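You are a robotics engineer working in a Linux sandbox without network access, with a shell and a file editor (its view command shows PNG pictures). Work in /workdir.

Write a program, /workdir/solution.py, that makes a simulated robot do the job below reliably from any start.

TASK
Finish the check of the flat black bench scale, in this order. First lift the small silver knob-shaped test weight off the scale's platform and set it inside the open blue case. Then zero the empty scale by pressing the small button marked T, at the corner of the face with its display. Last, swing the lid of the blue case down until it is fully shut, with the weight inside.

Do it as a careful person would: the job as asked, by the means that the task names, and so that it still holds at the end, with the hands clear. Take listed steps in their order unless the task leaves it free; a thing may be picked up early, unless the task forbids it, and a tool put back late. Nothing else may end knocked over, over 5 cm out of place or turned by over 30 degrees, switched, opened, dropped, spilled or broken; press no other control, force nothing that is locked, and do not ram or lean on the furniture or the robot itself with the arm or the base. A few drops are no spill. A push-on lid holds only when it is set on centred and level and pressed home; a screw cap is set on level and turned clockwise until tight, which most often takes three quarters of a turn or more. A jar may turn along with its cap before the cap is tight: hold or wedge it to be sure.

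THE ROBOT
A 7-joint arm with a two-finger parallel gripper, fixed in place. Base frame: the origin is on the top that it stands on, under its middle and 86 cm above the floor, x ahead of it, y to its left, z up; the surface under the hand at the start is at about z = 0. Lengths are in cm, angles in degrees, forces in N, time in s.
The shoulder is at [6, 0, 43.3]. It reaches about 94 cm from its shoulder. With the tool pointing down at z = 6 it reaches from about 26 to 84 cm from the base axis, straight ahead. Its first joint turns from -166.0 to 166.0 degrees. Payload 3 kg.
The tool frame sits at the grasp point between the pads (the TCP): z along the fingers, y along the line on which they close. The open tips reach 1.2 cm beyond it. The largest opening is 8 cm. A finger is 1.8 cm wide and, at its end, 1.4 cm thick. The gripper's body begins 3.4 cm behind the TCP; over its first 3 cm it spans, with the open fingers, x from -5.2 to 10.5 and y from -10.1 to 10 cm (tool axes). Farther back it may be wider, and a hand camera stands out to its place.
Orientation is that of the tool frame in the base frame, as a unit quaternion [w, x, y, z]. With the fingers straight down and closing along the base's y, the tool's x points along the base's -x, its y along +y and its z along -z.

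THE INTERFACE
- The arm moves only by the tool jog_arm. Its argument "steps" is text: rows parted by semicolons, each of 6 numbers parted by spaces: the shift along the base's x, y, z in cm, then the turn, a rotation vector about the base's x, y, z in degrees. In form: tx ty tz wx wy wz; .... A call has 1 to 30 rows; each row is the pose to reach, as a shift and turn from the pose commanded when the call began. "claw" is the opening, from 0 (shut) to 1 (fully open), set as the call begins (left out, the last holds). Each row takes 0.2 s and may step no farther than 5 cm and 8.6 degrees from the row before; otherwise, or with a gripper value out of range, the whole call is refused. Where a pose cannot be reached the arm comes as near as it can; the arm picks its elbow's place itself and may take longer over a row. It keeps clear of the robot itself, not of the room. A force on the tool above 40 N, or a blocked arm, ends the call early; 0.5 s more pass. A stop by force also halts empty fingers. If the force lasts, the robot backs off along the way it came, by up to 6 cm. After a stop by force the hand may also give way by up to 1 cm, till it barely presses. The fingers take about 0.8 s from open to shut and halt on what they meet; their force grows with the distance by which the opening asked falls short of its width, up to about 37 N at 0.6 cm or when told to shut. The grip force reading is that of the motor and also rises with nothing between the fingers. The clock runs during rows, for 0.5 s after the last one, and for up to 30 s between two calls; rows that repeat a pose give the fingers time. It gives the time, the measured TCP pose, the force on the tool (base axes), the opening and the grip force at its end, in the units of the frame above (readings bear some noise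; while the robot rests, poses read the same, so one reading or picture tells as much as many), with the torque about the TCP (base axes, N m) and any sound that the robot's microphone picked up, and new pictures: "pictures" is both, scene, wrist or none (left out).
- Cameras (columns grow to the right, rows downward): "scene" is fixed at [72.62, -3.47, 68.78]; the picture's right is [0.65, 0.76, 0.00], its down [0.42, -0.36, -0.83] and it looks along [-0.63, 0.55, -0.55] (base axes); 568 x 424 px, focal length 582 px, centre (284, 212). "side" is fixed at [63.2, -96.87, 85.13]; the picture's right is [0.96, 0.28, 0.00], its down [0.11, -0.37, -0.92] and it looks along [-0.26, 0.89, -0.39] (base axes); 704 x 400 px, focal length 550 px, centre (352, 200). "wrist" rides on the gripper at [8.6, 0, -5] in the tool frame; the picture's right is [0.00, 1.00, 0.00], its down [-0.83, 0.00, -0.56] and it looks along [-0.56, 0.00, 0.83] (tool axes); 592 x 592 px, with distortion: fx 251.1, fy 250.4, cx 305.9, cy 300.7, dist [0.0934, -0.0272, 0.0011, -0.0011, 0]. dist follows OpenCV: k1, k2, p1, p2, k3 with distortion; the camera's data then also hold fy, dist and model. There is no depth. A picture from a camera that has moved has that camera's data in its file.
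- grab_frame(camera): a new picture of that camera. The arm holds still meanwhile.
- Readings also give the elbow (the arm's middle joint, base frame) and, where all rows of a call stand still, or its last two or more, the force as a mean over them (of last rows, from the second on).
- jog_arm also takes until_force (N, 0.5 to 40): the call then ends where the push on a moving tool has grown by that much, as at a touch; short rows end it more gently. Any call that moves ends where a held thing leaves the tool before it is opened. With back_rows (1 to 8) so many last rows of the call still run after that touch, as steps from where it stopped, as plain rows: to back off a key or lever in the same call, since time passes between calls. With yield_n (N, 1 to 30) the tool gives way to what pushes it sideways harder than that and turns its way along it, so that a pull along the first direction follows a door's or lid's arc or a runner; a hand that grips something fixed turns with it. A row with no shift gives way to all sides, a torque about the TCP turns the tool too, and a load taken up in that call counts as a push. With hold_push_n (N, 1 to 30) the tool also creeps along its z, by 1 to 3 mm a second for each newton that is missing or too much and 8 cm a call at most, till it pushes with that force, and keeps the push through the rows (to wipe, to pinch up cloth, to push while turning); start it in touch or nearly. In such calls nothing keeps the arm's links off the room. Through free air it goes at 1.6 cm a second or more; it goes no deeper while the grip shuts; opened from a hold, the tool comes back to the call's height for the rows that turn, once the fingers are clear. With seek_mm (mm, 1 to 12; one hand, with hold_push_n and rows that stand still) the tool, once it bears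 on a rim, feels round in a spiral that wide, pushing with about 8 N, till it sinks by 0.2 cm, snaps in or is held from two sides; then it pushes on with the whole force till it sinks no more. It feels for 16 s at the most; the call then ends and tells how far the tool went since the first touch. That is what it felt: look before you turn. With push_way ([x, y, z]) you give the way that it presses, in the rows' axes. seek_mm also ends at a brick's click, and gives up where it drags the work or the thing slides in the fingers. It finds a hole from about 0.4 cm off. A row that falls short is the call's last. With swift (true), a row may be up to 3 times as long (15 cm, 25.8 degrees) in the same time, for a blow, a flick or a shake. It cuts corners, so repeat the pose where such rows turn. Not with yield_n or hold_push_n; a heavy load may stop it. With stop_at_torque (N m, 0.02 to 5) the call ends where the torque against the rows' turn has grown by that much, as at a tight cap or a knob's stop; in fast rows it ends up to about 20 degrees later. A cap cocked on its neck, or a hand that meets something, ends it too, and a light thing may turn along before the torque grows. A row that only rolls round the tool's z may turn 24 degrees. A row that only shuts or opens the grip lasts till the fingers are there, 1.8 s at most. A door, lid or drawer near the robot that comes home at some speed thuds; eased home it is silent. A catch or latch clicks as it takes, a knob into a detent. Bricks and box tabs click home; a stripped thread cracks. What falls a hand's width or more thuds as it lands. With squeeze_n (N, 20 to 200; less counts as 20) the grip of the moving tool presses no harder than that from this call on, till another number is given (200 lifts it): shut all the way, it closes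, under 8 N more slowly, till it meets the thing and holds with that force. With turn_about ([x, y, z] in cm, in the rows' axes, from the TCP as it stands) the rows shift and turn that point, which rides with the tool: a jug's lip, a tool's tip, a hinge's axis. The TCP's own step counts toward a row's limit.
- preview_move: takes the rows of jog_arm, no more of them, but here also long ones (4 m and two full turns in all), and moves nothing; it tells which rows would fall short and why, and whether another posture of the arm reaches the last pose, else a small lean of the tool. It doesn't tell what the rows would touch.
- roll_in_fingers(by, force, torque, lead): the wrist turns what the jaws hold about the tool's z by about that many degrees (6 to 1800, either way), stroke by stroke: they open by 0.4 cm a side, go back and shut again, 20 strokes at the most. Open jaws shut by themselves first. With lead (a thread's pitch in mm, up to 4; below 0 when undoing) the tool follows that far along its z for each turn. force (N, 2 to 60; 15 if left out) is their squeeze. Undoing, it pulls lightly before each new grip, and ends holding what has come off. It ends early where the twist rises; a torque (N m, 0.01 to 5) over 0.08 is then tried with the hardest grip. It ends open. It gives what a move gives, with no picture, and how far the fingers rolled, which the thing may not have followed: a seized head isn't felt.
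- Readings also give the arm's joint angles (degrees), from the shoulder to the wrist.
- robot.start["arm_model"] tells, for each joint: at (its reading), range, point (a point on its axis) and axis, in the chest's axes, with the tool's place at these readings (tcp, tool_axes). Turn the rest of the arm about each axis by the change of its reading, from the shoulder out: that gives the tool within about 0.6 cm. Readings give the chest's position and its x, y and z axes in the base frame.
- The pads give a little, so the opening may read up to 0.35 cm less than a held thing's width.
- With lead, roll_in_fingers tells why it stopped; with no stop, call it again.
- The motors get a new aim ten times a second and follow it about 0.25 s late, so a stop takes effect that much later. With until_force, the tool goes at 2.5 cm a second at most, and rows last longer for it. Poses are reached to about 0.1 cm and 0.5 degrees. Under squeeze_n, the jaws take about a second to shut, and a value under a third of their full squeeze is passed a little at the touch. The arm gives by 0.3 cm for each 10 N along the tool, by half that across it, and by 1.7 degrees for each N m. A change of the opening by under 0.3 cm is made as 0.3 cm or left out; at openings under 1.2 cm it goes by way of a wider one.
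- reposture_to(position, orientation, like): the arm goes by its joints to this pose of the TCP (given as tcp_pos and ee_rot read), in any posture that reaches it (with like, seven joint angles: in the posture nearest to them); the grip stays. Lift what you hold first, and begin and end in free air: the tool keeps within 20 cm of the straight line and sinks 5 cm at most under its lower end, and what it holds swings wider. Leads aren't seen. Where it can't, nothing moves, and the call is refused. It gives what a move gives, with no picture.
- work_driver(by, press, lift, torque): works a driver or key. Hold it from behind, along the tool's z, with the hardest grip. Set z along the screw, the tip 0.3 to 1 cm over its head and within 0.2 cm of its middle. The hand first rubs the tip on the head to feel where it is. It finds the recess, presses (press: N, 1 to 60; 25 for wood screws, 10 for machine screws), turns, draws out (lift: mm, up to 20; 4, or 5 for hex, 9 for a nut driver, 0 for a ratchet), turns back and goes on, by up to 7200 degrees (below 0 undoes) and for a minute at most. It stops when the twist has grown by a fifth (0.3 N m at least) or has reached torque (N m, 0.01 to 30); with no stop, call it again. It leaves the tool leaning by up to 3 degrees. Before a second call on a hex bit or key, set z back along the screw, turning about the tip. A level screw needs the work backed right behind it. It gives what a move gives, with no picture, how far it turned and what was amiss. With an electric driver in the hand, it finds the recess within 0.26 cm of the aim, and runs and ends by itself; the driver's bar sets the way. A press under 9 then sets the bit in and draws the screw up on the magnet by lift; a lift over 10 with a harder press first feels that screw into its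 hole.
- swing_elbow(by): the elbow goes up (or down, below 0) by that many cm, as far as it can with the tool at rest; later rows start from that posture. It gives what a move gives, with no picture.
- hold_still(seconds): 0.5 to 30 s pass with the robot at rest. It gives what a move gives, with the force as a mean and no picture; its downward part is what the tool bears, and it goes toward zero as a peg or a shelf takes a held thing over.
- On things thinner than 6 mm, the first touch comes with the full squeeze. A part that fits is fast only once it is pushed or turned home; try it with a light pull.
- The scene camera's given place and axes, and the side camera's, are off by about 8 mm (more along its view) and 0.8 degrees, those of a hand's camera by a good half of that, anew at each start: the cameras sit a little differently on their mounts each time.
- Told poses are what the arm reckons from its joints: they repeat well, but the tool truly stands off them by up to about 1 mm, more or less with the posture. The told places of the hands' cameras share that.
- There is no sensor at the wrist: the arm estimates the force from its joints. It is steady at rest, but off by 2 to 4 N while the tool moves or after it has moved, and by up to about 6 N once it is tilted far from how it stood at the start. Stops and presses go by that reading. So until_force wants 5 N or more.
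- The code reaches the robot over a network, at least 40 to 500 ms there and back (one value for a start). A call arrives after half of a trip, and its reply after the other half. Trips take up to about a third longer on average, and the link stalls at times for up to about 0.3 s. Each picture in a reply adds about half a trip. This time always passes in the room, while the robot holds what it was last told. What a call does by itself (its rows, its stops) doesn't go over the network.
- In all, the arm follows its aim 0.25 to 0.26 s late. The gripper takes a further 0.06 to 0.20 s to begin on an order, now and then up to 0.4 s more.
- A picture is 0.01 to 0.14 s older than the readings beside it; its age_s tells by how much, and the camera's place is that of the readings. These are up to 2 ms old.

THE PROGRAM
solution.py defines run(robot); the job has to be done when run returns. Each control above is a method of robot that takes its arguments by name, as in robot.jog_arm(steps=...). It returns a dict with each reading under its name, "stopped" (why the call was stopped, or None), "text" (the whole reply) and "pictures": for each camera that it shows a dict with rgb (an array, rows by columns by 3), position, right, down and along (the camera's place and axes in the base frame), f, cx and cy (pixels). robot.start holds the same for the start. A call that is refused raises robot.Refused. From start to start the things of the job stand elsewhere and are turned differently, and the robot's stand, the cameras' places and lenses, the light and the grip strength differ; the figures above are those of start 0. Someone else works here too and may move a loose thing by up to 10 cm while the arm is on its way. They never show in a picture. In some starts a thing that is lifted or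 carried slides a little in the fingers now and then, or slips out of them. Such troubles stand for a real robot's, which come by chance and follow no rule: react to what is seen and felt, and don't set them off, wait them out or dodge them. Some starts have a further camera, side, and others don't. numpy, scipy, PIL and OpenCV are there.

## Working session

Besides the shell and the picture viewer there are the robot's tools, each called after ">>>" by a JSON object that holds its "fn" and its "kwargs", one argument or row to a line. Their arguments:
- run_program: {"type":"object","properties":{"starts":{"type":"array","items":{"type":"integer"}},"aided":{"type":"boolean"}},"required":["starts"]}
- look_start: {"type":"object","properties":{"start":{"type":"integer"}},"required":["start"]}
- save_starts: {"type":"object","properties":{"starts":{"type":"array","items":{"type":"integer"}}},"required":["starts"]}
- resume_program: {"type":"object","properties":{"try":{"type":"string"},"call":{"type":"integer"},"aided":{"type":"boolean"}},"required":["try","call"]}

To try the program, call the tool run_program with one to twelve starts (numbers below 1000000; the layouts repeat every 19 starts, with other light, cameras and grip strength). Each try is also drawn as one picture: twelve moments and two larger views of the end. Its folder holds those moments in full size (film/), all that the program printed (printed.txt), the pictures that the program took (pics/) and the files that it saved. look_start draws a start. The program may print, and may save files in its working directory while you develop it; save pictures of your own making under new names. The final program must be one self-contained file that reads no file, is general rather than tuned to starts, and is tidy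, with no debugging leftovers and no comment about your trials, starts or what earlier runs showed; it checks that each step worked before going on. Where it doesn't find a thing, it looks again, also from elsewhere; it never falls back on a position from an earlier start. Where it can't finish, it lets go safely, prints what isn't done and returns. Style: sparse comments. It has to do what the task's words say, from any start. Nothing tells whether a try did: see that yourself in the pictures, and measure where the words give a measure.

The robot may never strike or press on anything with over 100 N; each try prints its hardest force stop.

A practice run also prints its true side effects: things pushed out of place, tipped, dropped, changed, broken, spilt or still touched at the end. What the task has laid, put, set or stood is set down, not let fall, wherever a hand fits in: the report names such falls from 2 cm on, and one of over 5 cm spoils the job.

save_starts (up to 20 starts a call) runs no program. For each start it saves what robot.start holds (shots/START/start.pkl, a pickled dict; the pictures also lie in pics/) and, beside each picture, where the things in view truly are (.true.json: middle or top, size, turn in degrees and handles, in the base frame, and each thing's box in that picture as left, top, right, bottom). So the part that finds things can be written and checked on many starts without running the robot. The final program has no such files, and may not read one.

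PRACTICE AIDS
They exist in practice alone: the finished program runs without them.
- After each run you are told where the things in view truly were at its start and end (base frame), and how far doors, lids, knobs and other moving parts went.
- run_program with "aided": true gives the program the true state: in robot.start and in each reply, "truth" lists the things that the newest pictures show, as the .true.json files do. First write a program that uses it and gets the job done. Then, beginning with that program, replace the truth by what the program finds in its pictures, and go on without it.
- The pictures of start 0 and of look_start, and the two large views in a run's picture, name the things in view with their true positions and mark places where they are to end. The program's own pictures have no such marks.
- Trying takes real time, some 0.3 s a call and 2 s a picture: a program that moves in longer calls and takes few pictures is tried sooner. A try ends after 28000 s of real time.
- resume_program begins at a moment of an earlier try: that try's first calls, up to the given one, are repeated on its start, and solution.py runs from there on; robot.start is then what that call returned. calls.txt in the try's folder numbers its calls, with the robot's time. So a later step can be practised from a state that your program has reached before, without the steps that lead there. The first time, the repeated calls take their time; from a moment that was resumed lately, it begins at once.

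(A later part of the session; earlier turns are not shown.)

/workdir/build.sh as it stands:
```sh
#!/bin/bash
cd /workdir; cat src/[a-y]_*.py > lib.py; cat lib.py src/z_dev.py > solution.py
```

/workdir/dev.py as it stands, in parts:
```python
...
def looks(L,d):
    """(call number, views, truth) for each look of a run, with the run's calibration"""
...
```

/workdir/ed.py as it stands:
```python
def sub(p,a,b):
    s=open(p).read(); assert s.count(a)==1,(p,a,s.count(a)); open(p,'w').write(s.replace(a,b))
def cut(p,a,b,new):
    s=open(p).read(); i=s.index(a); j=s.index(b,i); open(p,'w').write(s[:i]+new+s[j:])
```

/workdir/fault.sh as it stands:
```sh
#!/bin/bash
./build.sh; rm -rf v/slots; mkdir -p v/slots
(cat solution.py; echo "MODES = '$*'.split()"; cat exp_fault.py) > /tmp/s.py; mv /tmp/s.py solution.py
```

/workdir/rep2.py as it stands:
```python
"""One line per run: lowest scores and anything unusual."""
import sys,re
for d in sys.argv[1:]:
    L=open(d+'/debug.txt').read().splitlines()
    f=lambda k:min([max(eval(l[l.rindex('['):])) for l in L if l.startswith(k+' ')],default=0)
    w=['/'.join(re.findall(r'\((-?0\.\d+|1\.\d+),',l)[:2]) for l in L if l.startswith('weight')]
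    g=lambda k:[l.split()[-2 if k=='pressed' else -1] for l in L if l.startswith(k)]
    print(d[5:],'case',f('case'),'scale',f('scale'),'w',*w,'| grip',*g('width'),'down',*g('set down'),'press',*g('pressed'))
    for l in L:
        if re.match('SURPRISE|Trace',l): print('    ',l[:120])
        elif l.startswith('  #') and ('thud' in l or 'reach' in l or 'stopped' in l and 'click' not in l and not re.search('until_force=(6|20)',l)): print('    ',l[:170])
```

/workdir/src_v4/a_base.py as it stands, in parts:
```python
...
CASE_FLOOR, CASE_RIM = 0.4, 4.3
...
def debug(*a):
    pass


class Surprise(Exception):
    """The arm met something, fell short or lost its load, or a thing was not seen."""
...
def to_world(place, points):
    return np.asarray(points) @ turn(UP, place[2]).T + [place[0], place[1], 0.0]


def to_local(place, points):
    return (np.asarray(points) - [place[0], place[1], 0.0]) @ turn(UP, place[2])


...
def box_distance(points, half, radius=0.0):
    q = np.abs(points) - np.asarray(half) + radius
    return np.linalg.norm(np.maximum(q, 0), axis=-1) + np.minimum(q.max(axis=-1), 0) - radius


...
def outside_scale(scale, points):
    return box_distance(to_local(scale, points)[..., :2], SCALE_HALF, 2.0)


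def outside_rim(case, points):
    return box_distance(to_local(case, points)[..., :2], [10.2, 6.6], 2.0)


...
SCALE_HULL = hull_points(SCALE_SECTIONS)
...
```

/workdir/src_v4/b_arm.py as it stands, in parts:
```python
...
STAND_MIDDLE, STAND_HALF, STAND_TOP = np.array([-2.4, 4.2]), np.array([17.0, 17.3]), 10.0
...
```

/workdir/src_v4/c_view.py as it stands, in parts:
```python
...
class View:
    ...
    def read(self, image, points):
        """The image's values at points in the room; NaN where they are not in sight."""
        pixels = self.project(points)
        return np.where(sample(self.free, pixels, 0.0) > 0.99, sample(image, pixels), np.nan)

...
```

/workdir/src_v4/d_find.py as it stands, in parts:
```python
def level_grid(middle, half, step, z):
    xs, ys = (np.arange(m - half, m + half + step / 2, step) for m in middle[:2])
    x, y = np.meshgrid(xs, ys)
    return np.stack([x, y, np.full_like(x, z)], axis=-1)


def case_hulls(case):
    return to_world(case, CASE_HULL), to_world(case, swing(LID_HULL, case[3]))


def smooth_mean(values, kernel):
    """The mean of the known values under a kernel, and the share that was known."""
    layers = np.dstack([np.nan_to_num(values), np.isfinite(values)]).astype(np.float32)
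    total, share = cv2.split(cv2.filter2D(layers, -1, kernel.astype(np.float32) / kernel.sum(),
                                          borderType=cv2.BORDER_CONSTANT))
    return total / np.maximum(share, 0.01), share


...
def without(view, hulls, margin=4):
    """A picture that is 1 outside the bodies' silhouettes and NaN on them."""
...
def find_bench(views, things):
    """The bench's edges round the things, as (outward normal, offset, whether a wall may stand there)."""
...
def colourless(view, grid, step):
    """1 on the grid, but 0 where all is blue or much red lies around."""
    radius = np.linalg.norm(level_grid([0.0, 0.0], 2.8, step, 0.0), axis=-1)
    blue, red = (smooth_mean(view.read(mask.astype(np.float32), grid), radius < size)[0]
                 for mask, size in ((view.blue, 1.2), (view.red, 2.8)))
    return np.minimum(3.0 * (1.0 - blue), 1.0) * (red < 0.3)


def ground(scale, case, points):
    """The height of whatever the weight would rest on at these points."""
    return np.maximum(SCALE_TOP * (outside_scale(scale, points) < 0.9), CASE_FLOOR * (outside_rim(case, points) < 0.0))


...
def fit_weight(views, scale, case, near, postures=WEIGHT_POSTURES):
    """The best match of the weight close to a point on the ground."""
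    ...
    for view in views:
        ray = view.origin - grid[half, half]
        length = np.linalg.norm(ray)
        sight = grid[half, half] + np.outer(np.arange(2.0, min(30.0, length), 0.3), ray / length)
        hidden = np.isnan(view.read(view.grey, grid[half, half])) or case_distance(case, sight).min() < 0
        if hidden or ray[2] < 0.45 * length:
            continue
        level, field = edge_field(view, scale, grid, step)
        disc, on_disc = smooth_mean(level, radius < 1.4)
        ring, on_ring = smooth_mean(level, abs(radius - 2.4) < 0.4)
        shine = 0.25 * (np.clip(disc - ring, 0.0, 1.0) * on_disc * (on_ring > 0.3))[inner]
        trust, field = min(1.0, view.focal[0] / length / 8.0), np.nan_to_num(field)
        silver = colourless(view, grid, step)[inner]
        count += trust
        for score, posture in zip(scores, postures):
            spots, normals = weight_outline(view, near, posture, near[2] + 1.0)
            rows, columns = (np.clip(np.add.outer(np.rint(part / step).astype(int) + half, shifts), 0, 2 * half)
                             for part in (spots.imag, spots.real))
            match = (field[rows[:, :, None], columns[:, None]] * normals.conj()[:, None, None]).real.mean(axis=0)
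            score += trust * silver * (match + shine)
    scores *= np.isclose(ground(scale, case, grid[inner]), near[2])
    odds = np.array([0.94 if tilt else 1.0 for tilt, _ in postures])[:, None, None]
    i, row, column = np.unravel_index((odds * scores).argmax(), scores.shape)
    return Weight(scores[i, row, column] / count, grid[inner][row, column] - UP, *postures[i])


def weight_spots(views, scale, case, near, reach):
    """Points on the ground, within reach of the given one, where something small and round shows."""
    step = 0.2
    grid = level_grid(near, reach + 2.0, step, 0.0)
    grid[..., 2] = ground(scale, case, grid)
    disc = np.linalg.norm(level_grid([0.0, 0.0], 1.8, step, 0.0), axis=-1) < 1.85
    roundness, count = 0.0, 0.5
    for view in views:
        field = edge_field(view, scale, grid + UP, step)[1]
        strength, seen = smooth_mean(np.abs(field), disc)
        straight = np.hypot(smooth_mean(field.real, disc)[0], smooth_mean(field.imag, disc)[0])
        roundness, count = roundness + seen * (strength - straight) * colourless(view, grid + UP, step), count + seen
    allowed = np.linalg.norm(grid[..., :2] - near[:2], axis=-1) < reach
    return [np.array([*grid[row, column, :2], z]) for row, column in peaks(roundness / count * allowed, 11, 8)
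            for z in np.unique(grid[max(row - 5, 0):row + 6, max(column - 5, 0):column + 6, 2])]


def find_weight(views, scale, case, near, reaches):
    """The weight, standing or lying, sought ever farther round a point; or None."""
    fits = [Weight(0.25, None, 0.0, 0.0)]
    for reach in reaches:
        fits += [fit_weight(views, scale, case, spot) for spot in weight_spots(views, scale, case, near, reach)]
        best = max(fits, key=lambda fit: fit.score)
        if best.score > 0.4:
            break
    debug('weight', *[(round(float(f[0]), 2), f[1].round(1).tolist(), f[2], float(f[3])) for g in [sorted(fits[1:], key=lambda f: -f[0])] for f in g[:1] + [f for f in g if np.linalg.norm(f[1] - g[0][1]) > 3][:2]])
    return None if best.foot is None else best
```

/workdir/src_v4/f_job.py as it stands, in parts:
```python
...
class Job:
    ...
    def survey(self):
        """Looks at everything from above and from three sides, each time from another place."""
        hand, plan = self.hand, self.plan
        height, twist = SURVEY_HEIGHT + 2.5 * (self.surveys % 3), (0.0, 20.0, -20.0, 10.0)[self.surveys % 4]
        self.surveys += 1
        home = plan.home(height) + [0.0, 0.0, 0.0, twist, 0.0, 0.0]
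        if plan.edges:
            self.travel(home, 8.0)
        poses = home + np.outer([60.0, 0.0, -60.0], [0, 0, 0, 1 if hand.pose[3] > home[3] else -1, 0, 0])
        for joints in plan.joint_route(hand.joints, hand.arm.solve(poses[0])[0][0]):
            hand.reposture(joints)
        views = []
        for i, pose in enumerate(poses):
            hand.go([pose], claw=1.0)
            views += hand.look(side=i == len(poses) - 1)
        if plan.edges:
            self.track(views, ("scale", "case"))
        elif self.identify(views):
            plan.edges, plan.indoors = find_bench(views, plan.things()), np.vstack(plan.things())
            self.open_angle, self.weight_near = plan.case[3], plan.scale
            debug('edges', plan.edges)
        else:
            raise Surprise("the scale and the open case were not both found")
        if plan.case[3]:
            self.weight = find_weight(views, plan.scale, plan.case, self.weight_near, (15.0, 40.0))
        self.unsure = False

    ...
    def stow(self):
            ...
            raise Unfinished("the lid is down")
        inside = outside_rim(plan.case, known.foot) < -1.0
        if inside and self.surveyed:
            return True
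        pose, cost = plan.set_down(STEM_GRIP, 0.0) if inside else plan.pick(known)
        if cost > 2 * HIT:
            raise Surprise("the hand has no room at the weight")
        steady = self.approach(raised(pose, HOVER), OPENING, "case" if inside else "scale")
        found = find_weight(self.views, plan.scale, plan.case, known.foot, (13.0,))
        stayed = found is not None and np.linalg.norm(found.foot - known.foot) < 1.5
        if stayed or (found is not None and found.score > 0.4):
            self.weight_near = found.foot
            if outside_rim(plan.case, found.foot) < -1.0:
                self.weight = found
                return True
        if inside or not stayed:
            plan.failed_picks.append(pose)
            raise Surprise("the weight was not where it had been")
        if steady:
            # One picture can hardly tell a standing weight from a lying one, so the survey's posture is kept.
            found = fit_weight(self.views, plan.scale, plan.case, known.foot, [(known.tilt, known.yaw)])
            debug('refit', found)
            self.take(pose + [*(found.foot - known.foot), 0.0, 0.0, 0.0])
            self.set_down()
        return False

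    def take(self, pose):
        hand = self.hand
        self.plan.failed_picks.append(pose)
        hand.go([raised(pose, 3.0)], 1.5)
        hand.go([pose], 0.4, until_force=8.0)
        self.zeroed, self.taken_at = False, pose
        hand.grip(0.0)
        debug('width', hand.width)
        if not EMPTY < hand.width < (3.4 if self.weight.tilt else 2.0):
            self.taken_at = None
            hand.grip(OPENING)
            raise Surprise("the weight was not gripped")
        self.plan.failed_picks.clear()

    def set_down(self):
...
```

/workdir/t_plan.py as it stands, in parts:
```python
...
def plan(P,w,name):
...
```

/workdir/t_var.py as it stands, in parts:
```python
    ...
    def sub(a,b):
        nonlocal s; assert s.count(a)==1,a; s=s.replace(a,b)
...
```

View /workdir/v/t.png

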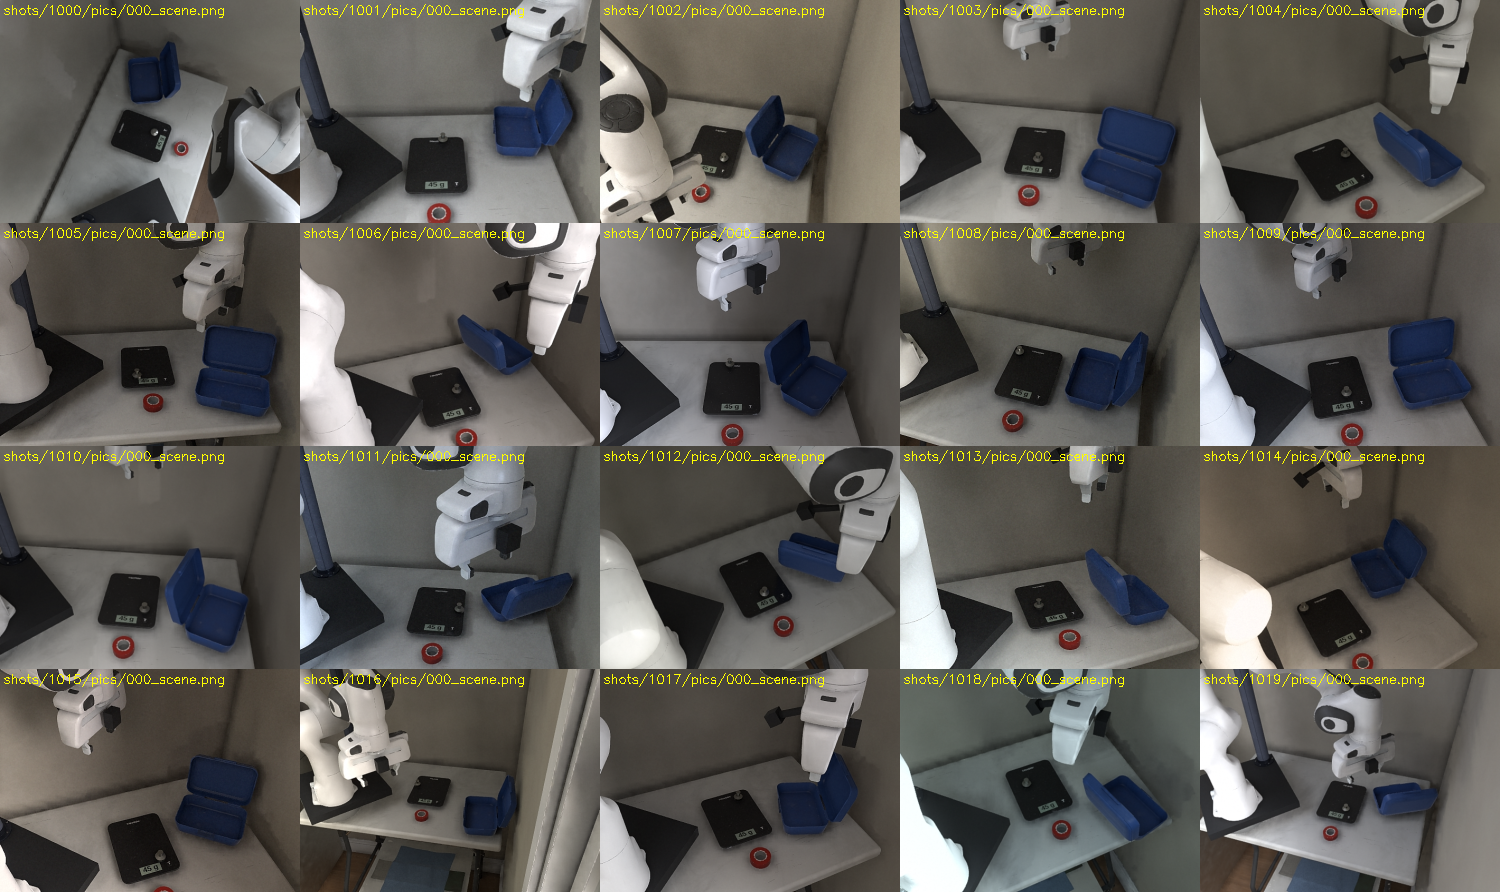

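```bash
cd /workdir && export OMP_NUM_THREADS=1 OPENBLAS_NUM_THREADS=1 && python - <<'P'
from ed import *
p='src/d_find.py'
sub(p,'''def ground(scale, case, points):''','''def standout(level, step, on_bench):
    """How much brighter than its surroundings a patch of the weight's size is; on the pale bench, how much darker."""
    radius = np.linalg.norm(level_grid([0.0, 0.0], 2.8, step, 0.0), axis=-1)
    disc, on_disc = smooth_mean(level, radius < 1.4)
    (ring, on_ring), (square, _) = (smooth_mean(values, abs(radius - 2.4) < 0.4) for values in (level, level ** 2))
    contrast = 2.0 * (ring - disc) - np.sqrt(np.maximum(square - ring ** 2, 0)) if on_bench else disc - ring
    return np.clip(contrast, 0.0, 1.0) * on_disc * (on_ring > 0.3)


def ground(scale, case, points):''')
sub(p,'''    radius = np.linalg.norm(level_grid([0.0, 0.0], 2.8, step, 0.0), axis=-1)
    scores, count =''','''    on_bench = near[2] < CASE_FLOOR / 2
    scores, count =''')
sub(p,'''        disc, on_disc = smooth_mean(level, radius < 1.4)
        ring, on_ring = smooth_mean(level, abs(radius - 2.4) < 0.4)
        shine = 0.25 * (np.clip(disc - ring, 0.0, 1.0) * on_disc * (on_ring > 0.3))[inner]
''','''        if on_bench:
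            level *= view.read(without(view, [to_world(scale, SCALE_HULL), *case_hulls(case)], 2), grid)
        contrast = 0.25 * standout(level, step, on_bench)[inner]
''')
sub(p,'(match + shine)','(match + contrast)')
p='src/f_job.py'
cut(p,'''        stayed = found is not None''','''    def take(self''','''        stayed = found is not None and np.linalg.norm(found.foot - known.foot) < 1.5
        seen = stayed or (found is not None and found.score > 0.4)
        if seen:
            self.weight_near = found.foot
            if outside_rim(plan.case, found.foot) < -1.0:
                self.weight = found
                return True
        # One picture can hardly tell a standing weight from a lying one, so the survey's posture is kept.
        found = fit_weight(self.views, plan.scale, plan.case, known.foot, [(known.tilt, known.yaw)])
        debug('refit', found)
        if inside or not (stayed if seen else found.score > 0.35 * known.score):
            plan.failed_picks.append(pose)
            raise Surprise("the weight was not where it had been")
        if steady:
            self.take(pose + [*(found.foot - known.foot), 0.0, 0.0, 0.0])
            self.set_down()
        return False

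''')
P
./build.sh && time python t_var.py q; python rep2.py runs/025_*
```

```text
q S 42/27b 40/23b 44/24b 32/23s 48/23b 47/27b 28/23b 32/21s 
  H 31(0.9) 36(0.7) 52(1.0) 26(0.8) 18(0.9) 25(1.0)
025_start140 case 0.73 scale 0.9 w 0.63/0.23 0.58/0.15 0.57/0.19 0.56/0.2 | grip 1.16 down 0.32 press -0.15 0.01
025_start141 case 0.69 scale 0.86 w 0.79/0.22 0.66/0.17 0.53/0.22 0.55/0.22 | grip 1.32 down 0.05 press -0.23 -0.03
025_start142 case 0.7 scale 0.9 w 0.66/0.22 0.65/0.21 0.54/0.21 0.54/0.21 | grip 1.30 down -0.03 press -0.21 -0.06
025_start143 case 0.74 scale 0.91 w 0.81/0.2 0.63/0.17 0.58/0.21 0.56/0.21 | grip 1.30 down -0.03 press -0.21 -0.03
025_start144 case 0.56 scale 0.86 w 0.85/0.21 0.64/0.25 0.55/0.28 0.65/0.2 | grip 1.17 down 0.38 press -0.11 -0.06
025_start145 case 0.7 scale 0.87 w 0.9/0.2 0.68/0.2 0.62/0.18 0.58/0.15 | grip 1.30 down 0.04 press -0.17 -0.02
025_start146 case 0.73 scale 0.84 w 0.73/0.23 0.51/0.2 0.57/0.24 0.64/0.21 | grip 1.24 down 0.00 press -0.19 -0.05
025_start147 case 0.66 scale 0.89 w 0.91/0.18 0.64/0.18 0.65/0.18 0.66/0.19 | grip 1.30 down 0.03 press -0.16 -0.03
025_start148 case 0.68 scale 0.88 w 0.92/0.23 0.71/0.21 0.58/0.17 0.6/0.2 | grip 1.29 down -0.01 press -0.23 -0.06
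025_start149 case 0.64 scale 0.86 w 0.85/0.24 0.68/0.2 0.59/0.18 0.6/0.2 | grip 1.30 down -0.06 press -0.20 -0.03
025_start150 case 0.69 scale 0.85 w 0.76/0.21 0.59/0.19 0.49/0.26 0.47/0.27 | grip 1.29 down -0.02 press -0.21 -0.08
025_start151 case 0.62 scale 0.85 w 0.92/0.23 0.7/0.23 0.73/0.25 0.71/0.24 | grip 1.29 down -0.01 press -0.18 -0.06
real	0m32.093s
user	0m30.848s
sys	0m1.321s
```

```bash
cd /workdir && export OMP_NUM_THREADS=1 OPENBLAS_NUM_THREADS=1 && cat > t_fp.py <<'P'
from dev import *; import lib as L, sys, re
for d in sys.argv[1:]:
    K=looks(L,d)
    t=open(d+'/debug.txt').read(); m=re.findall(r'identify \[(.*?)\] \[(.*?)\]',t)[-1]; ts,tc=(np.array(x.split(),float) for x in m)
    out=[]
    L.debug=lambda *a: out.append('/'.join('%.2f%s'%(x[0],{0:'b',1.8:'s',.4:'c'}[x[1][2]]) for x in a[1:])) if a[0]=='weight' else None
    k=L.find_weight(sum([V for _,V,_ in K[1:4]],[]),ts,tc,ts,(40,)); L.find_weight(K[4][1],ts,tc,k.foot,(13,))
    f=L.fit_weight(K[4][1],ts,tc,k.foot,[(k.tilt,k.yaw)]); e=L.fit_weight(K[5][1],ts,tc,k.foot,[(k.tilt,k.yaw)])
    c=L.find_weight(K[7][1],ts,tc,tc,(13,))
    print(d[5:],*out,'| here %.2f gone %.2f'%(f.score/k.score,e.score/k.score),flush=True)
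P
(python t_fp.py runs/025_start14[0-5] > /tmp/a.txt &  python t_fp.py runs/025_start14[6-9] runs/025_start15* > /tmp/b.txt; wait); cat /tmp/a.txt /tmp/b.txt
```

```text
025_start140 0.63s/0.25b/0.22b 0.58s/0.15s/0.14s 0.57c/0.16b/0.15c | here 0.97 gone 0.39
025_start141 0.79s/0.25b/0.23b 0.66s/0.15s/0.15s 0.53c/0.22c/0.19b | here 0.82 gone 0.26
025_start142 0.66s/0.23b/0.22s 0.65s/0.21s/0.14s 0.54c/0.15c/0.15b | here 1.02 gone 0.38
025_start143 0.81s/0.33b/0.32b 0.63s/0.17s/0.17s 0.58c/0.16c/0.13b | here 0.78 gone 0.23
025_start144 0.85s/0.26b/0.26b 0.64s/0.26b/0.26s 0.55c/0.24b/0.23b | here 0.75 gone 0.24
025_start145 0.90s/0.31b/0.30b 0.67s/0.22b/0.21b 0.60c/0.17c/0.13b | here 0.76 gone 0.24
025_start146 0.73s/0.43b/0.19s 0.51s/0.20s/0.17s 0.57c/0.16b/0.15c | here 0.69 gone 0.17
025_start147 0.90s/0.40b/0.28b 0.64s/0.24b/0.18s 0.54c/0.17c/0.14b | here 0.71 gone 0.29
025_start148 0.92s/0.23s/0.22b 0.71s/0.23s/0.19b 0.58c/0.13c/0.12b | here 0.77 gone 0.22
025_start149 0.85s/0.32b/0.29b 0.68s/0.19s/0.18s 0.60c/0.18c/0.16b | here 0.79 gone 0.20
025_start150 0.76s/0.26b/0.25b 0.59s/0.22b/0.19s 0.49c/0.22b/0.17b | here 0.78 gone 0.22
025_start151 0.92s/0.28b/0.22b 0.70s/0.23s/0.16s 0.72c/0.16c/0.15b | here 0.76 gone 0.19
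```

```bash
cd /workdir && export OMP_NUM_THREADS=1 OPENBLAS_NUM_THREADS=1 && cat > t_fp2.py <<'P'
from dev import *; import lib as L, sys, re
rows=[]
for d in sys.argv[1:]:
    K=looks(L,d)
    t=open(d+'/debug.txt').read(); m=re.findall(r'identify \[(.*?)\] \[(.*?)\]',t)[-1]; ts,tc=(np.array(x.split(),float) for x in m)
    V=sum([V for _,V,_ in K[1:4]],[])
    F=sorted([L.fit_weight(V,ts,tc,p) for p in L.weight_spots(V,ts,tc,ts,40)],key=lambda f:-f.score)
    f=[f for f in F if np.linalg.norm(f.foot-F[0].foot)>3][0]; c=f.foot
    print(d[5:],'%.2f'%f.score,c,L.to_local(ts,c).round(1),f.tilt)
    ims=[]
    for v in [x for x in V if x.name=='wrist']+[x for x in K[3][1] if x.name!='wrist']:
        g=L.level_grid(c,7.0,0.1,c[2]+1); im=np.dstack([np.nan_to_num(v.read(v.rgb[...,k],g)) for k in (2,1,0)])[::-1]; ims.append(np.uint8(np.clip(im*1.2,0,255)))
    ims+=[ims[0]*0]*(5-len(ims)); r=np.hstack(ims).copy(); cv2.putText(r,d[5:],(2,12),0,.4,(0,255,255)); rows.append(r)
cv2.imwrite('v/t.png',np.vstack(rows))
P
python t_fp2.py runs/025_start14[35679]
```

```text
025_start143 0.33 [46.65 15.39  0.  ] [  4.4 -34.7   0. ] 115.0
025_start145 0.31 [51.13 22.75  0.  ] [ 12.9 -37.7   0. ] 115.0
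025_start146 0.43 [-23.18  22.92   0.  ] [-34.5  19.7   0. ] 115.0
025_start147 0.40 [31.37  3.91  0.  ] [-14.3 -37.    0. ] 115.0
025_start149 0.32 [54.  23.9  0. ] [ 15.9 -33.9   0. ] 115.0
```

View /workdir/v/t.png

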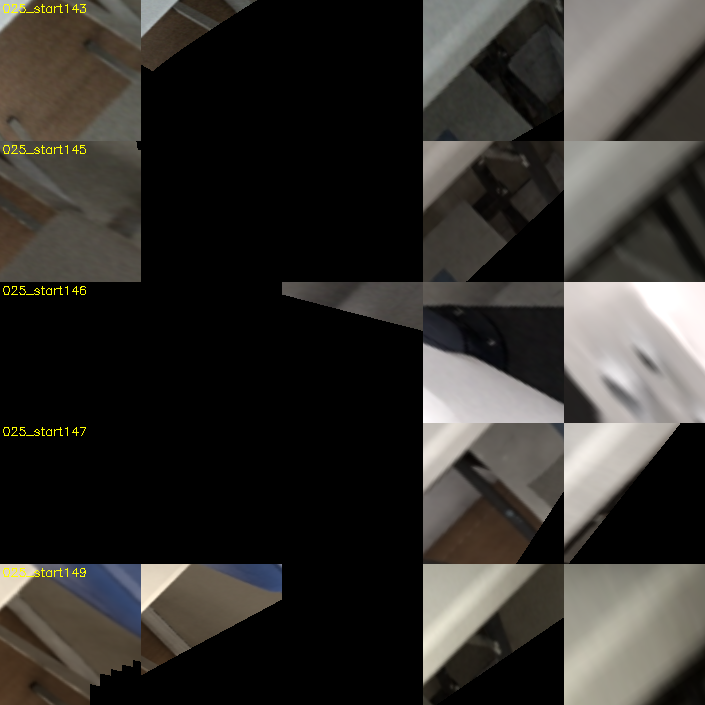

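```bash
cd /workdir && export OMP_NUM_THREADS=1 OPENBLAS_NUM_THREADS=1 && python - <<'P'
from ed import *
p='src/d_find.py'
sub(p,'def weight_spots(views, scale, case, near, reach):','def weight_spots(views, scale, case, edges, near, reach):')
sub(p,'''    allowed = np.linalg.norm(grid[..., :2] - near[:2], axis=-1) < reach
''','''    bench = np.all([grid @ normal < offset for normal, offset, _ in edges], axis=0)
    bench &= box_distance(grid[..., :2] - STAND_MIDDLE, STAND_HALF) > 5.0
    allowed = (bench | (grid[..., 2] > 0)) & (np.linalg.norm(grid[..., :2] - near[:2], axis=-1) < reach)
''')
sub(p,'def find_weight(views, scale, case, near, reaches):','def find_weight(views, scale, case, edges, near, reaches):')
sub(p,'''        fits += [fit_weight(views, scale, case, spot) for spot in weight_spots(views, scale, case, near, reach)]
''','''        spots = weight_spots(views, scale, case, edges, near, reach)
        fits += [fit_weight(views, scale, case, spot) for spot in spots]
''')
p='src/f_job.py'
sub(p,'find_weight(views, plan.scale, plan.case, self.weight_near','find_weight(views, plan.scale, plan.case, plan.edges, self.weight_near')
sub(p,'find_weight(self.views, plan.scale, plan.case, known.foot','find_weight(self.views, plan.scale, plan.case, plan.edges, known.foot')
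P
./build.sh; cat > t_fp.py <<'P'
from dev import *; import lib as L, sys, re
for d in sys.argv[1:]:
    K=looks(L,d)
    t=open(d+'/debug.txt').read(); m=re.findall(r'identify \[(.*?)\] \[(.*?)\]',t)[-1]; ts,tc=(np.array(x.split(),float) for x in m)
    V=sum([V for _,V,_ in K[1:4]],[]); E=L.find_bench(V,[L.to_world(ts,L.SCALE_HULL),*L.case_hulls(tc)])
    F=sorted([L.fit_weight(V,ts,tc,p) for p in L.weight_spots(V,ts,tc,E,ts,40)],key=lambda f:-f.score)
    G=[f for f in F if np.linalg.norm(f.foot-F[0].foot)>3][:2]
    print(d[5:],'%.2f'%F[0].score,*['%.2f %s'%(f.score,L.to_local(ts,f.foot).round(0)) for f in G],flush=True)
P
(python t_fp.py runs/025_start14[0-5] runs/020_start11* > /tmp/a.txt &  python t_fp.py runs/025_start14[6-9] runs/025_start15* runs/024* > /tmp/b.txt; wait); cat /tmp/a.txt /tmp/b.txt
```

```text
025_start140 0.63 0.21 [ -1. -17.   0.] 0.19 [33. 24.  0.]
025_start141 0.79 0.25 [  1. -18.   0.] 0.23 [ -0. -18.   0.]
025_start142 0.66 0.25 [-33.  24.   0.] 0.22 [  7. -10.   2.]
025_start143 0.81 0.20 [ -7. -12.   2.] 0.18 [ 7. -9.  2.]
025_start144 0.85 0.24 [-12.  -7.   0.] 0.20 [  1. -15.   0.]
025_start145 0.90 0.18 [7. 8. 2.] 0.16 [ 7. -9.  2.]
025_start146 0.73 0.44 [-34.  20.   0.] 0.20 [-9. -7.  2.]
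025_start147 0.90 0.17 [25. 25.  0.] 0.17 [34. -7.  0.]
025_start148 0.92 0.23 [  7. -10.   2.] 0.22 [ 11. -29.   0.]
025_start149 0.85 0.24 [ 7. -9.  2.] 0.22 [  1. -14.   0.]
025_start150 0.76 0.25 [-29.  20.   0.] 0.21 [ 7. -9.  2.]
025_start151 0.92 0.22 [-7.  7.  2.] 0.22 [32.  3.  0.]
024_start1 0.75 0.24 [ 10. -28.   0.] 0.19 [ -1. -18.   0.]
024_start120 0.96 0.22 [  7. -10.   2.] 0.20 [ -0. -18.   0.]
024_start127 0.71 0.31 [  1. -18.   0.] 0.30 [  1. -18.   0.]Traceback (most recent call last):
  File "/workdir/t_fp.py", line 3, in <module>
    K=looks(L,d)
  File "/workdir/dev.py", line 48, in looks
    log=pickle.load(open(d+'/log.pkl','rb')); arm=L.Arm(log[0][2])
                    ~~~~^^^^^^^^^^^^^^^^^^^
FileNotFoundError: [Errno 2] No such file or directory: 'runs/020_start114/log.pkl'
```

```bash
cd /workdir && export OMP_NUM_THREADS=1 OPENBLAS_NUM_THREADS=1 && python - <<'P'
from ed import *
p='src/d_find.py'
sub(p,'''    bench &= box_distance(grid[..., :2] - STAND_MIDDLE, STAND_HALF) > 5.0
''','''    bench &= np.minimum(outside_scale(scale, grid), outside_rim(case, grid)) < 18.0
''')
P
./build.sh; (python t_fp.py runs/025_start14[0-7] > /tmp/a.txt &  python t_fp.py runs/025_start14[8-9] runs/025_start15* runs/024* > /tmp/b.txt; wait); cat /tmp/a.txt /tmp/b.txt; for d in runs/026_*; do echo $d $(grep -m1 'HOOK mode' $d/debug.txt) $(grep -c SURPRISE $d/debug.txt); done
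```

```text
025_start140 0.63 0.21 [ -1. -17.   0.] 0.19 [33. 24.  0.]
025_start141 0.79 0.25 [  1. -18.   0.] 0.23 [ -0. -18.   0.]
025_start142 0.66 0.22 [  7. -10.   2.] 0.18 [ -7. -11.   2.]
025_start143 0.81 0.20 [ -7. -12.   2.] 0.18 [ 7. -9.  2.]
025_start144 0.85 0.24 [-12.  -7.   0.] 0.20 [  1. -15.   0.]
025_start145 0.90 0.18 [7. 8. 2.] 0.16 [ 7. -9.  2.]
025_start146 0.73 0.19 [ -0. -16.   0.] 0.19 [-9. -7.  2.]
025_start147 0.90 0.17 [25. 25.  0.] 0.17 [34. -7.  0.]
025_start148 0.92 0.23 [  7. -10.   2.] 0.22 [ 11. -29.   0.]
025_start149 0.85 0.24 [ 7. -9.  2.] 0.22 [  1. -14.   0.]
025_start150 0.76 0.21 [ 7. -9.  2.] 0.19 [  2. -15.   0.]
025_start151 0.92 0.22 [-7.  7.  2.] 0.22 [32.  3.  0.]
024_start1 0.75 0.28 [-18.  -5.   0.] 0.24 [ 10. -28.   0.]
024_start120 0.96 0.22 [  7. -10.   2.] 0.20 [ -0. -18.   0.]
024_start127 0.71 0.31 [  1. -18.   0.] 0.30 [  1. -18.   0.]
runs/026_start152 HOOK mode drop_table 10
runs/026_start153 HOOK mode moved_scale 1
runs/026_start154 HOOK mode drop_scale 0
runs/026_start155 HOOK mode drop_edge 3
runs/026_start156 HOOK mode drop_edge 10
runs/026_start157 HOOK mode moved_case 0
runs/026_start158 HOOK mode moved_weight 1
runs/026_start98 HOOK mode miss_grip 1
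```

```bash
cd /workdir && ./fault.sh drop_table drop_edge drop_table drop_edge drop_table drop_rim drop_table moved_weight && tail -c 300 solution.py
```

```text
s):
    if MODE.startswith('lean') and len(leans) > 20 and point[2] < 4:
        leans = [tuple(map(float, MODE.split(',')[1:]))]
    if MODE.startswith('pitch') and len(leans) < 20:
        leans = [(0.0, float(MODE.split(',')[1]))]
    return _reaches(self, point, leans)
Planner.reaches = reaches
```

>>> {"fn": "run_program", "kwargs": {
  "starts": [152,156,155,153,154,157,158,141],
  "aided": true
}}

```text
start 152: the program ran to its end; ended at 255 s after 95 calls; force stops 0; side effects: none; picture: runs/027_start152/film.png
truly, at the start (base frame, cm): cabinet knob middle [7.8, 45.7, 3.2], turned 87.0 degrees; lunch box top [33.4, 58.3, 0.4], turned 97.0 degrees; tint scale tare button middle [25.4, 38.0, 1.9], slid to -0.0 (shut 0.0, open 0.2); lunch box lid middle [22.3, 56.9, 11.0], turned to 105.0 degrees (shut 0.0, open 105.0); electrical tape roll middle [28.3, 28.3, 1.0], turned -135.0 degrees; tint scale middle [15.4, 40.2, 0.9], turned 45.0 degrees
truly, at the end (base frame, cm): tint scale tare button middle [25.4, 38.0, 1.9], slid to -0.0 (shut 0.0, open 0.2); lunch box lid middle [33.7, 58.4, 6.7], turned to -0.0 degrees (shut 0.0, open 105.0); tint scale middle [15.4, 40.2, 0.9], turned 45.0 degrees; lunch box middle [33.4, 58.4, 2.2], turned 97.0 degrees; electrical tape roll middle [28.3, 28.3, 1.0], turned -135.0 degrees
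truly, parts that move: tint scale tare button slides from 0 (shut) to 2 (open) mm: -0 at the start, -0 to 1.6 on the way, -0 at the end; lunch box lid turns from 0 (shut) to 105 (open) degrees: 105 at the start, -0 to 105 on the way, -0 at the end
mode drop_table

start 156: the program ran to its end; ended at 157 s after 75 calls; force stops 0; side effects: none; picture: runs/027_start156/film.png
truly, at the start (base frame, cm): cabinet knob middle [20.4, 44.9, 3.2], turned 10.0 degrees; lunch box top [28.4, 62.9, 0.4], turned -107.0 degrees; tint scale tare button middle [25.4, 38.0, 1.9], slid to -0.0 (shut 0.0, open 0.2); lunch box lid middle [39.1, 59.7, 11.0], turned to 105.0 degrees (shut 0.0, open 105.0); tint scale middle [15.4, 40.2, 0.9], turned 45.0 degrees; electrical tape roll middle [28.3, 28.3, 1.0], turned -135.0 degrees
truly, at the end (base frame, cm): tint scale tare button middle [25.4, 38.0, 1.9], slid to -0.0 (shut 0.0, open 0.2); lunch box lid middle [28.2, 63.1, 6.7], turned to -0.0 degrees (shut 0.0, open 105.0); tint scale middle [15.4, 40.2, 0.9], turned 45.0 degrees; lunch box middle [28.4, 63.0, 2.2], turned -107.0 degrees; electrical tape roll middle [28.3, 28.3, 1.0], turned -135.0 degrees
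truly, parts that move: tint scale tare button slides from 0 (shut) to 2 (open) mm: -0 at the start, -0 to 1.6 on the way, -0 at the end; lunch box lid turns from 0 (shut) to 105 (open) degrees: 105 at the start, -0 to 105 on the way, -0 at the end
mode moved_weight

start 155: the program ran to its end; ended at 289 s after 136 calls; force stops 0; side effects: none; picture: runs/027_start155/film.png
truly, at the start (base frame, cm): cabinet knob middle [22.2, 40.3, 3.2], turned -44.0 degrees; lunch box top [37.7, 55.1, 0.4], turned 115.0 degrees; tint scale tare button middle [25.4, 38.0, 1.9], slid to -0.0 (shut 0.0, open 0.2); lunch box lid middle [27.6, 50.3, 11.0], turned to 105.0 degrees (shut 0.0, open 105.0); electrical tape roll middle [28.3, 28.3, 1.0], turned -135.0 degrees; tint scale middle [15.4, 40.2, 0.9], turned 45.0 degrees; lunch box middle [37.7, 55.1, 2.2], turned 115.0 degrees
truly, at the end (base frame, cm): tint scale tare button middle [25.4, 38.0, 1.9], slid to -0.0 (shut 0.0, open 0.2); lunch box lid middle [38.0, 55.3, 6.7], turned to -0.0 degrees (shut 0.0, open 105.0); tint scale middle [15.4, 40.2, 0.9], turned 45.0 degrees; lunch box middle [37.7, 55.1, 2.2], turned 115.0 degrees; electrical tape roll middle [28.3, 28.3, 1.0], turned -135.0 degrees
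truly, parts that move: tint scale tare button slides from 0 (shut) to 2 (open) mm: -0 at the start, -0 to 1.6 on the way, -0 at the end; lunch box lid turns from 0 (shut) to 105 (open) degrees: 105 at the start, -0 to 105 on the way, -0 at the end
mode drop_edge

start 153: the program ran to its end; ended at 209 s after 99 calls; force stops 0; side effects: none; picture: runs/027_start153/film.png
truly, at the start (base frame, cm): cabinet knob middle [9.6, 37.3, 3.2], turned 162.0 degrees; lunch box top [31.0, 52.9, 0.4], turned -48.0 degrees; tint scale tare button middle [28.9, 34.5, 1.9], slid to -0.0 (shut 0.0, open 0.2); lunch box lid middle [39.3, 60.4, 11.0], turned to 105.0 degrees (shut 0.0, open 105.0); tint scale middle [19.0, 36.7, 0.9], turned 45.0 degrees
truly, at the end (base frame, cm): tint scale tare button middle [28.9, 34.5, 1.9], slid to -0.0 (shut 0.0, open 0.2); lunch box lid middle [30.4, 52.5, 6.7], turned to -0.0 degrees (shut 0.0, open 105.0); tint scale middle [19.0, 36.7, 0.9], turned 45.0 degrees; lunch box middle [30.6, 52.7, 2.2], turned -48.0 degrees; electrical tape roll middle [31.8, 24.8, 1.0], turned -135.0 degrees
truly, parts that move: tint scale tare button slides from 0 (shut) to 2 (open) mm: -0 at the start, -0 to 1.6 on the way, -0 at the end; lunch box lid turns from 0 (shut) to 105 (open) degrees: 105 at the start, -0 to 105 on the way, -0 at the end
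mode drop_table

start 154: the program ran to its end; ended at 200 s after 90 calls; force stops 0; side effects: none; picture: runs/027_start154/film.png
truly, at the start (base frame, cm): cabinet knob middle [19.8, 31.4, 3.2], turned -51.0 degrees; lunch box top [39.5, 47.9, 0.4], turned 47.0 degrees; tint scale tare button middle [25.4, 30.9, 1.9], slid to -0.0 (shut 0.0, open 0.2); lunch box lid middle [31.4, 55.6, 11.0], turned to 105.0 degrees (shut 0.0, open 105.0); electrical tape roll middle [28.3, 21.2, 1.0], turned -135.0 degrees
truly, at the end (base frame, cm): tint scale tare button middle [25.4, 30.9, 1.9], slid to -0.0 (shut 0.0, open 0.2); lunch box lid middle [39.7, 47.7, 6.7], turned to -0.0 degrees (shut 0.0, open 105.0); tint scale middle [15.4, 33.1, 0.9], turned 45.0 degrees; lunch box middle [39.5, 47.9, 2.2], turned 47.0 degrees; electrical tape roll middle [28.3, 21.2, 1.0], turned -135.0 degrees
truly, parts that move: tint scale tare button slides from 0 (shut) to 2 (open) mm: -0 at the start, -0 to 1.6 on the way, -0 at the end; lunch box lid turns from 0 (shut) to 105 (open) degrees: 105 at the start, -0 to 105 on the way, -0 at the end
mode drop_table

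start 157: the program ran to its end; ended at 285 s after 115 calls; force stops 0; side effects: none; picture: runs/027_start157/film.png
truly, at the start (base frame, cm): cabinet knob middle [23.3, 33.5, 3.2], turned 131.0 degrees; lunch box top [35.7, 53.1, 0.4], turned 176.0 degrees; tint scale tare button middle [28.9, 34.5, 1.9], slid to -0.0 (shut 0.0, open 0.2); lunch box lid middle [34.8, 42.0, 11.0], turned to 105.0 degrees (shut 0.0, open 105.0); electrical tape roll middle [31.8, 24.8, 1.0], turned -135.0 degrees; tint scale middle [19.0, 36.7, 0.9], turned 45.0 degrees; lunch box middle [35.7, 53.1, 2.2], turned 176.0 degrees
truly, at the end (base frame, cm): tint scale tare button middle [28.9, 34.5, 1.9], slid to -0.0 (shut 0.0, open 0.2); lunch box lid middle [35.7, 53.4, 6.7], turned to -0.0 degrees (shut 0.0, open 105.0); tint scale middle [19.0, 36.7, 0.9], turned 45.0 degrees; lunch box middle [35.7, 53.2, 2.2], turned 175.0 degrees; electrical tape roll middle [31.8, 24.8, 1.0], turned -135.0 degrees
truly, parts that move: tint scale tare button slides from 0 (shut) to 2 (open) mm: -0 at the start, -0 to 1.7 on the way, -0 at the end; lunch box lid turns from 0 (shut) to 105 (open) degrees: 105 at the start, -0 to 105 on the way, -0 at the end
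mode drop_edge

start 158: the program ran to its end; ended at 186 s after 76 calls; force stops 0; side effects: cabinet knob was let fall 4 cm into its place; picture: runs/027_start158/film.png
truly, at the start (base frame, cm): cabinet knob middle [14.4, 36.5, 3.2], turned 53.0 degrees; lunch box top [39.4, 53.1, 0.4], turned 135.0 degrees; tint scale tare button middle [25.4, 38.0, 1.9], slid to -0.0 (shut 0.0, open 0.2); lunch box lid middle [31.5, 45.2, 11.0], turned to 105.0 degrees (shut 0.0, open 105.0); tint scale middle [15.4, 40.2, 0.9], turned 45.0 degrees; lunch box middle [39.4, 53.1, 2.2], turned 135.0 degrees
truly, at the end (base frame, cm): tint scale tare button middle [25.4, 38.0, 1.9], slid to -0.0 (shut 0.0, open 0.2); lunch box lid middle [39.6, 53.3, 6.7], turned to -0.0 degrees (shut 0.0, open 105.0); tint scale middle [15.4, 40.2, 0.9], turned 45.0 degrees; lunch box middle [39.4, 53.2, 2.2], turned 135.0 degrees; electrical tape roll middle [28.3, 28.3, 1.0], turned -135.0 degrees
truly, parts that move: tint scale tare button slides from 0 (shut) to 2 (open) mm: -0 at the start, -0 to 1.7 on the way, -0 at the end; lunch box lid turns from 0 (shut) to 105 (open) degrees: 105 at the start, -0 to 105 on the way, -0 at the end
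mode drop_rim

start 141: the program ran to its end; ended at 185 s after 89 calls; force stops 0; side effects: none; picture: runs/027_start141/film.png
truly, at the start (base frame, cm): cabinet knob middle [25.8, 35.1, 3.2], turned 149.0 degrees; lunch box top [34.2, 54.7, 0.4], turned 6.0 degrees; tint scale tare button middle [28.9, 34.5, 1.9], slid to -0.0 (shut 0.0, open 0.2); lunch box lid middle [33.0, 65.9, 11.0], turned to 105.0 degrees (shut 0.0, open 105.0); tint scale middle [19.0, 36.7, 0.9], turned 45.0 degrees; electrical tape roll middle [31.8, 24.8, 1.0], turned -135.0 degrees; lunch box middle [34.2, 54.7, 2.2], turned 6.0 degrees
truly, at the end (base frame, cm): tint scale tare button middle [28.9, 34.5, 1.9], slid to -0.0 (shut 0.0, open 0.2); lunch box lid middle [34.3, 54.5, 6.7], turned to -0.0 degrees (shut 0.0, open 105.0); tint scale middle [19.0, 36.7, 0.9], turned 45.0 degrees; lunch box middle [34.2, 54.8, 2.2], turned 6.0 degrees; electrical tape roll middle [31.8, 24.8, 1.0], turned -135.0 degrees
truly, parts that move: tint scale tare button slides from 0 (shut) to 2 (open) mm: -0 at the start, -0 to 1.6 on the way, -0 at the end; lunch box lid turns from 0 (shut) to 105 (open) degrees: 105 at the start, -0 to 105 on the way, -0 at the end
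mode drop_table
```

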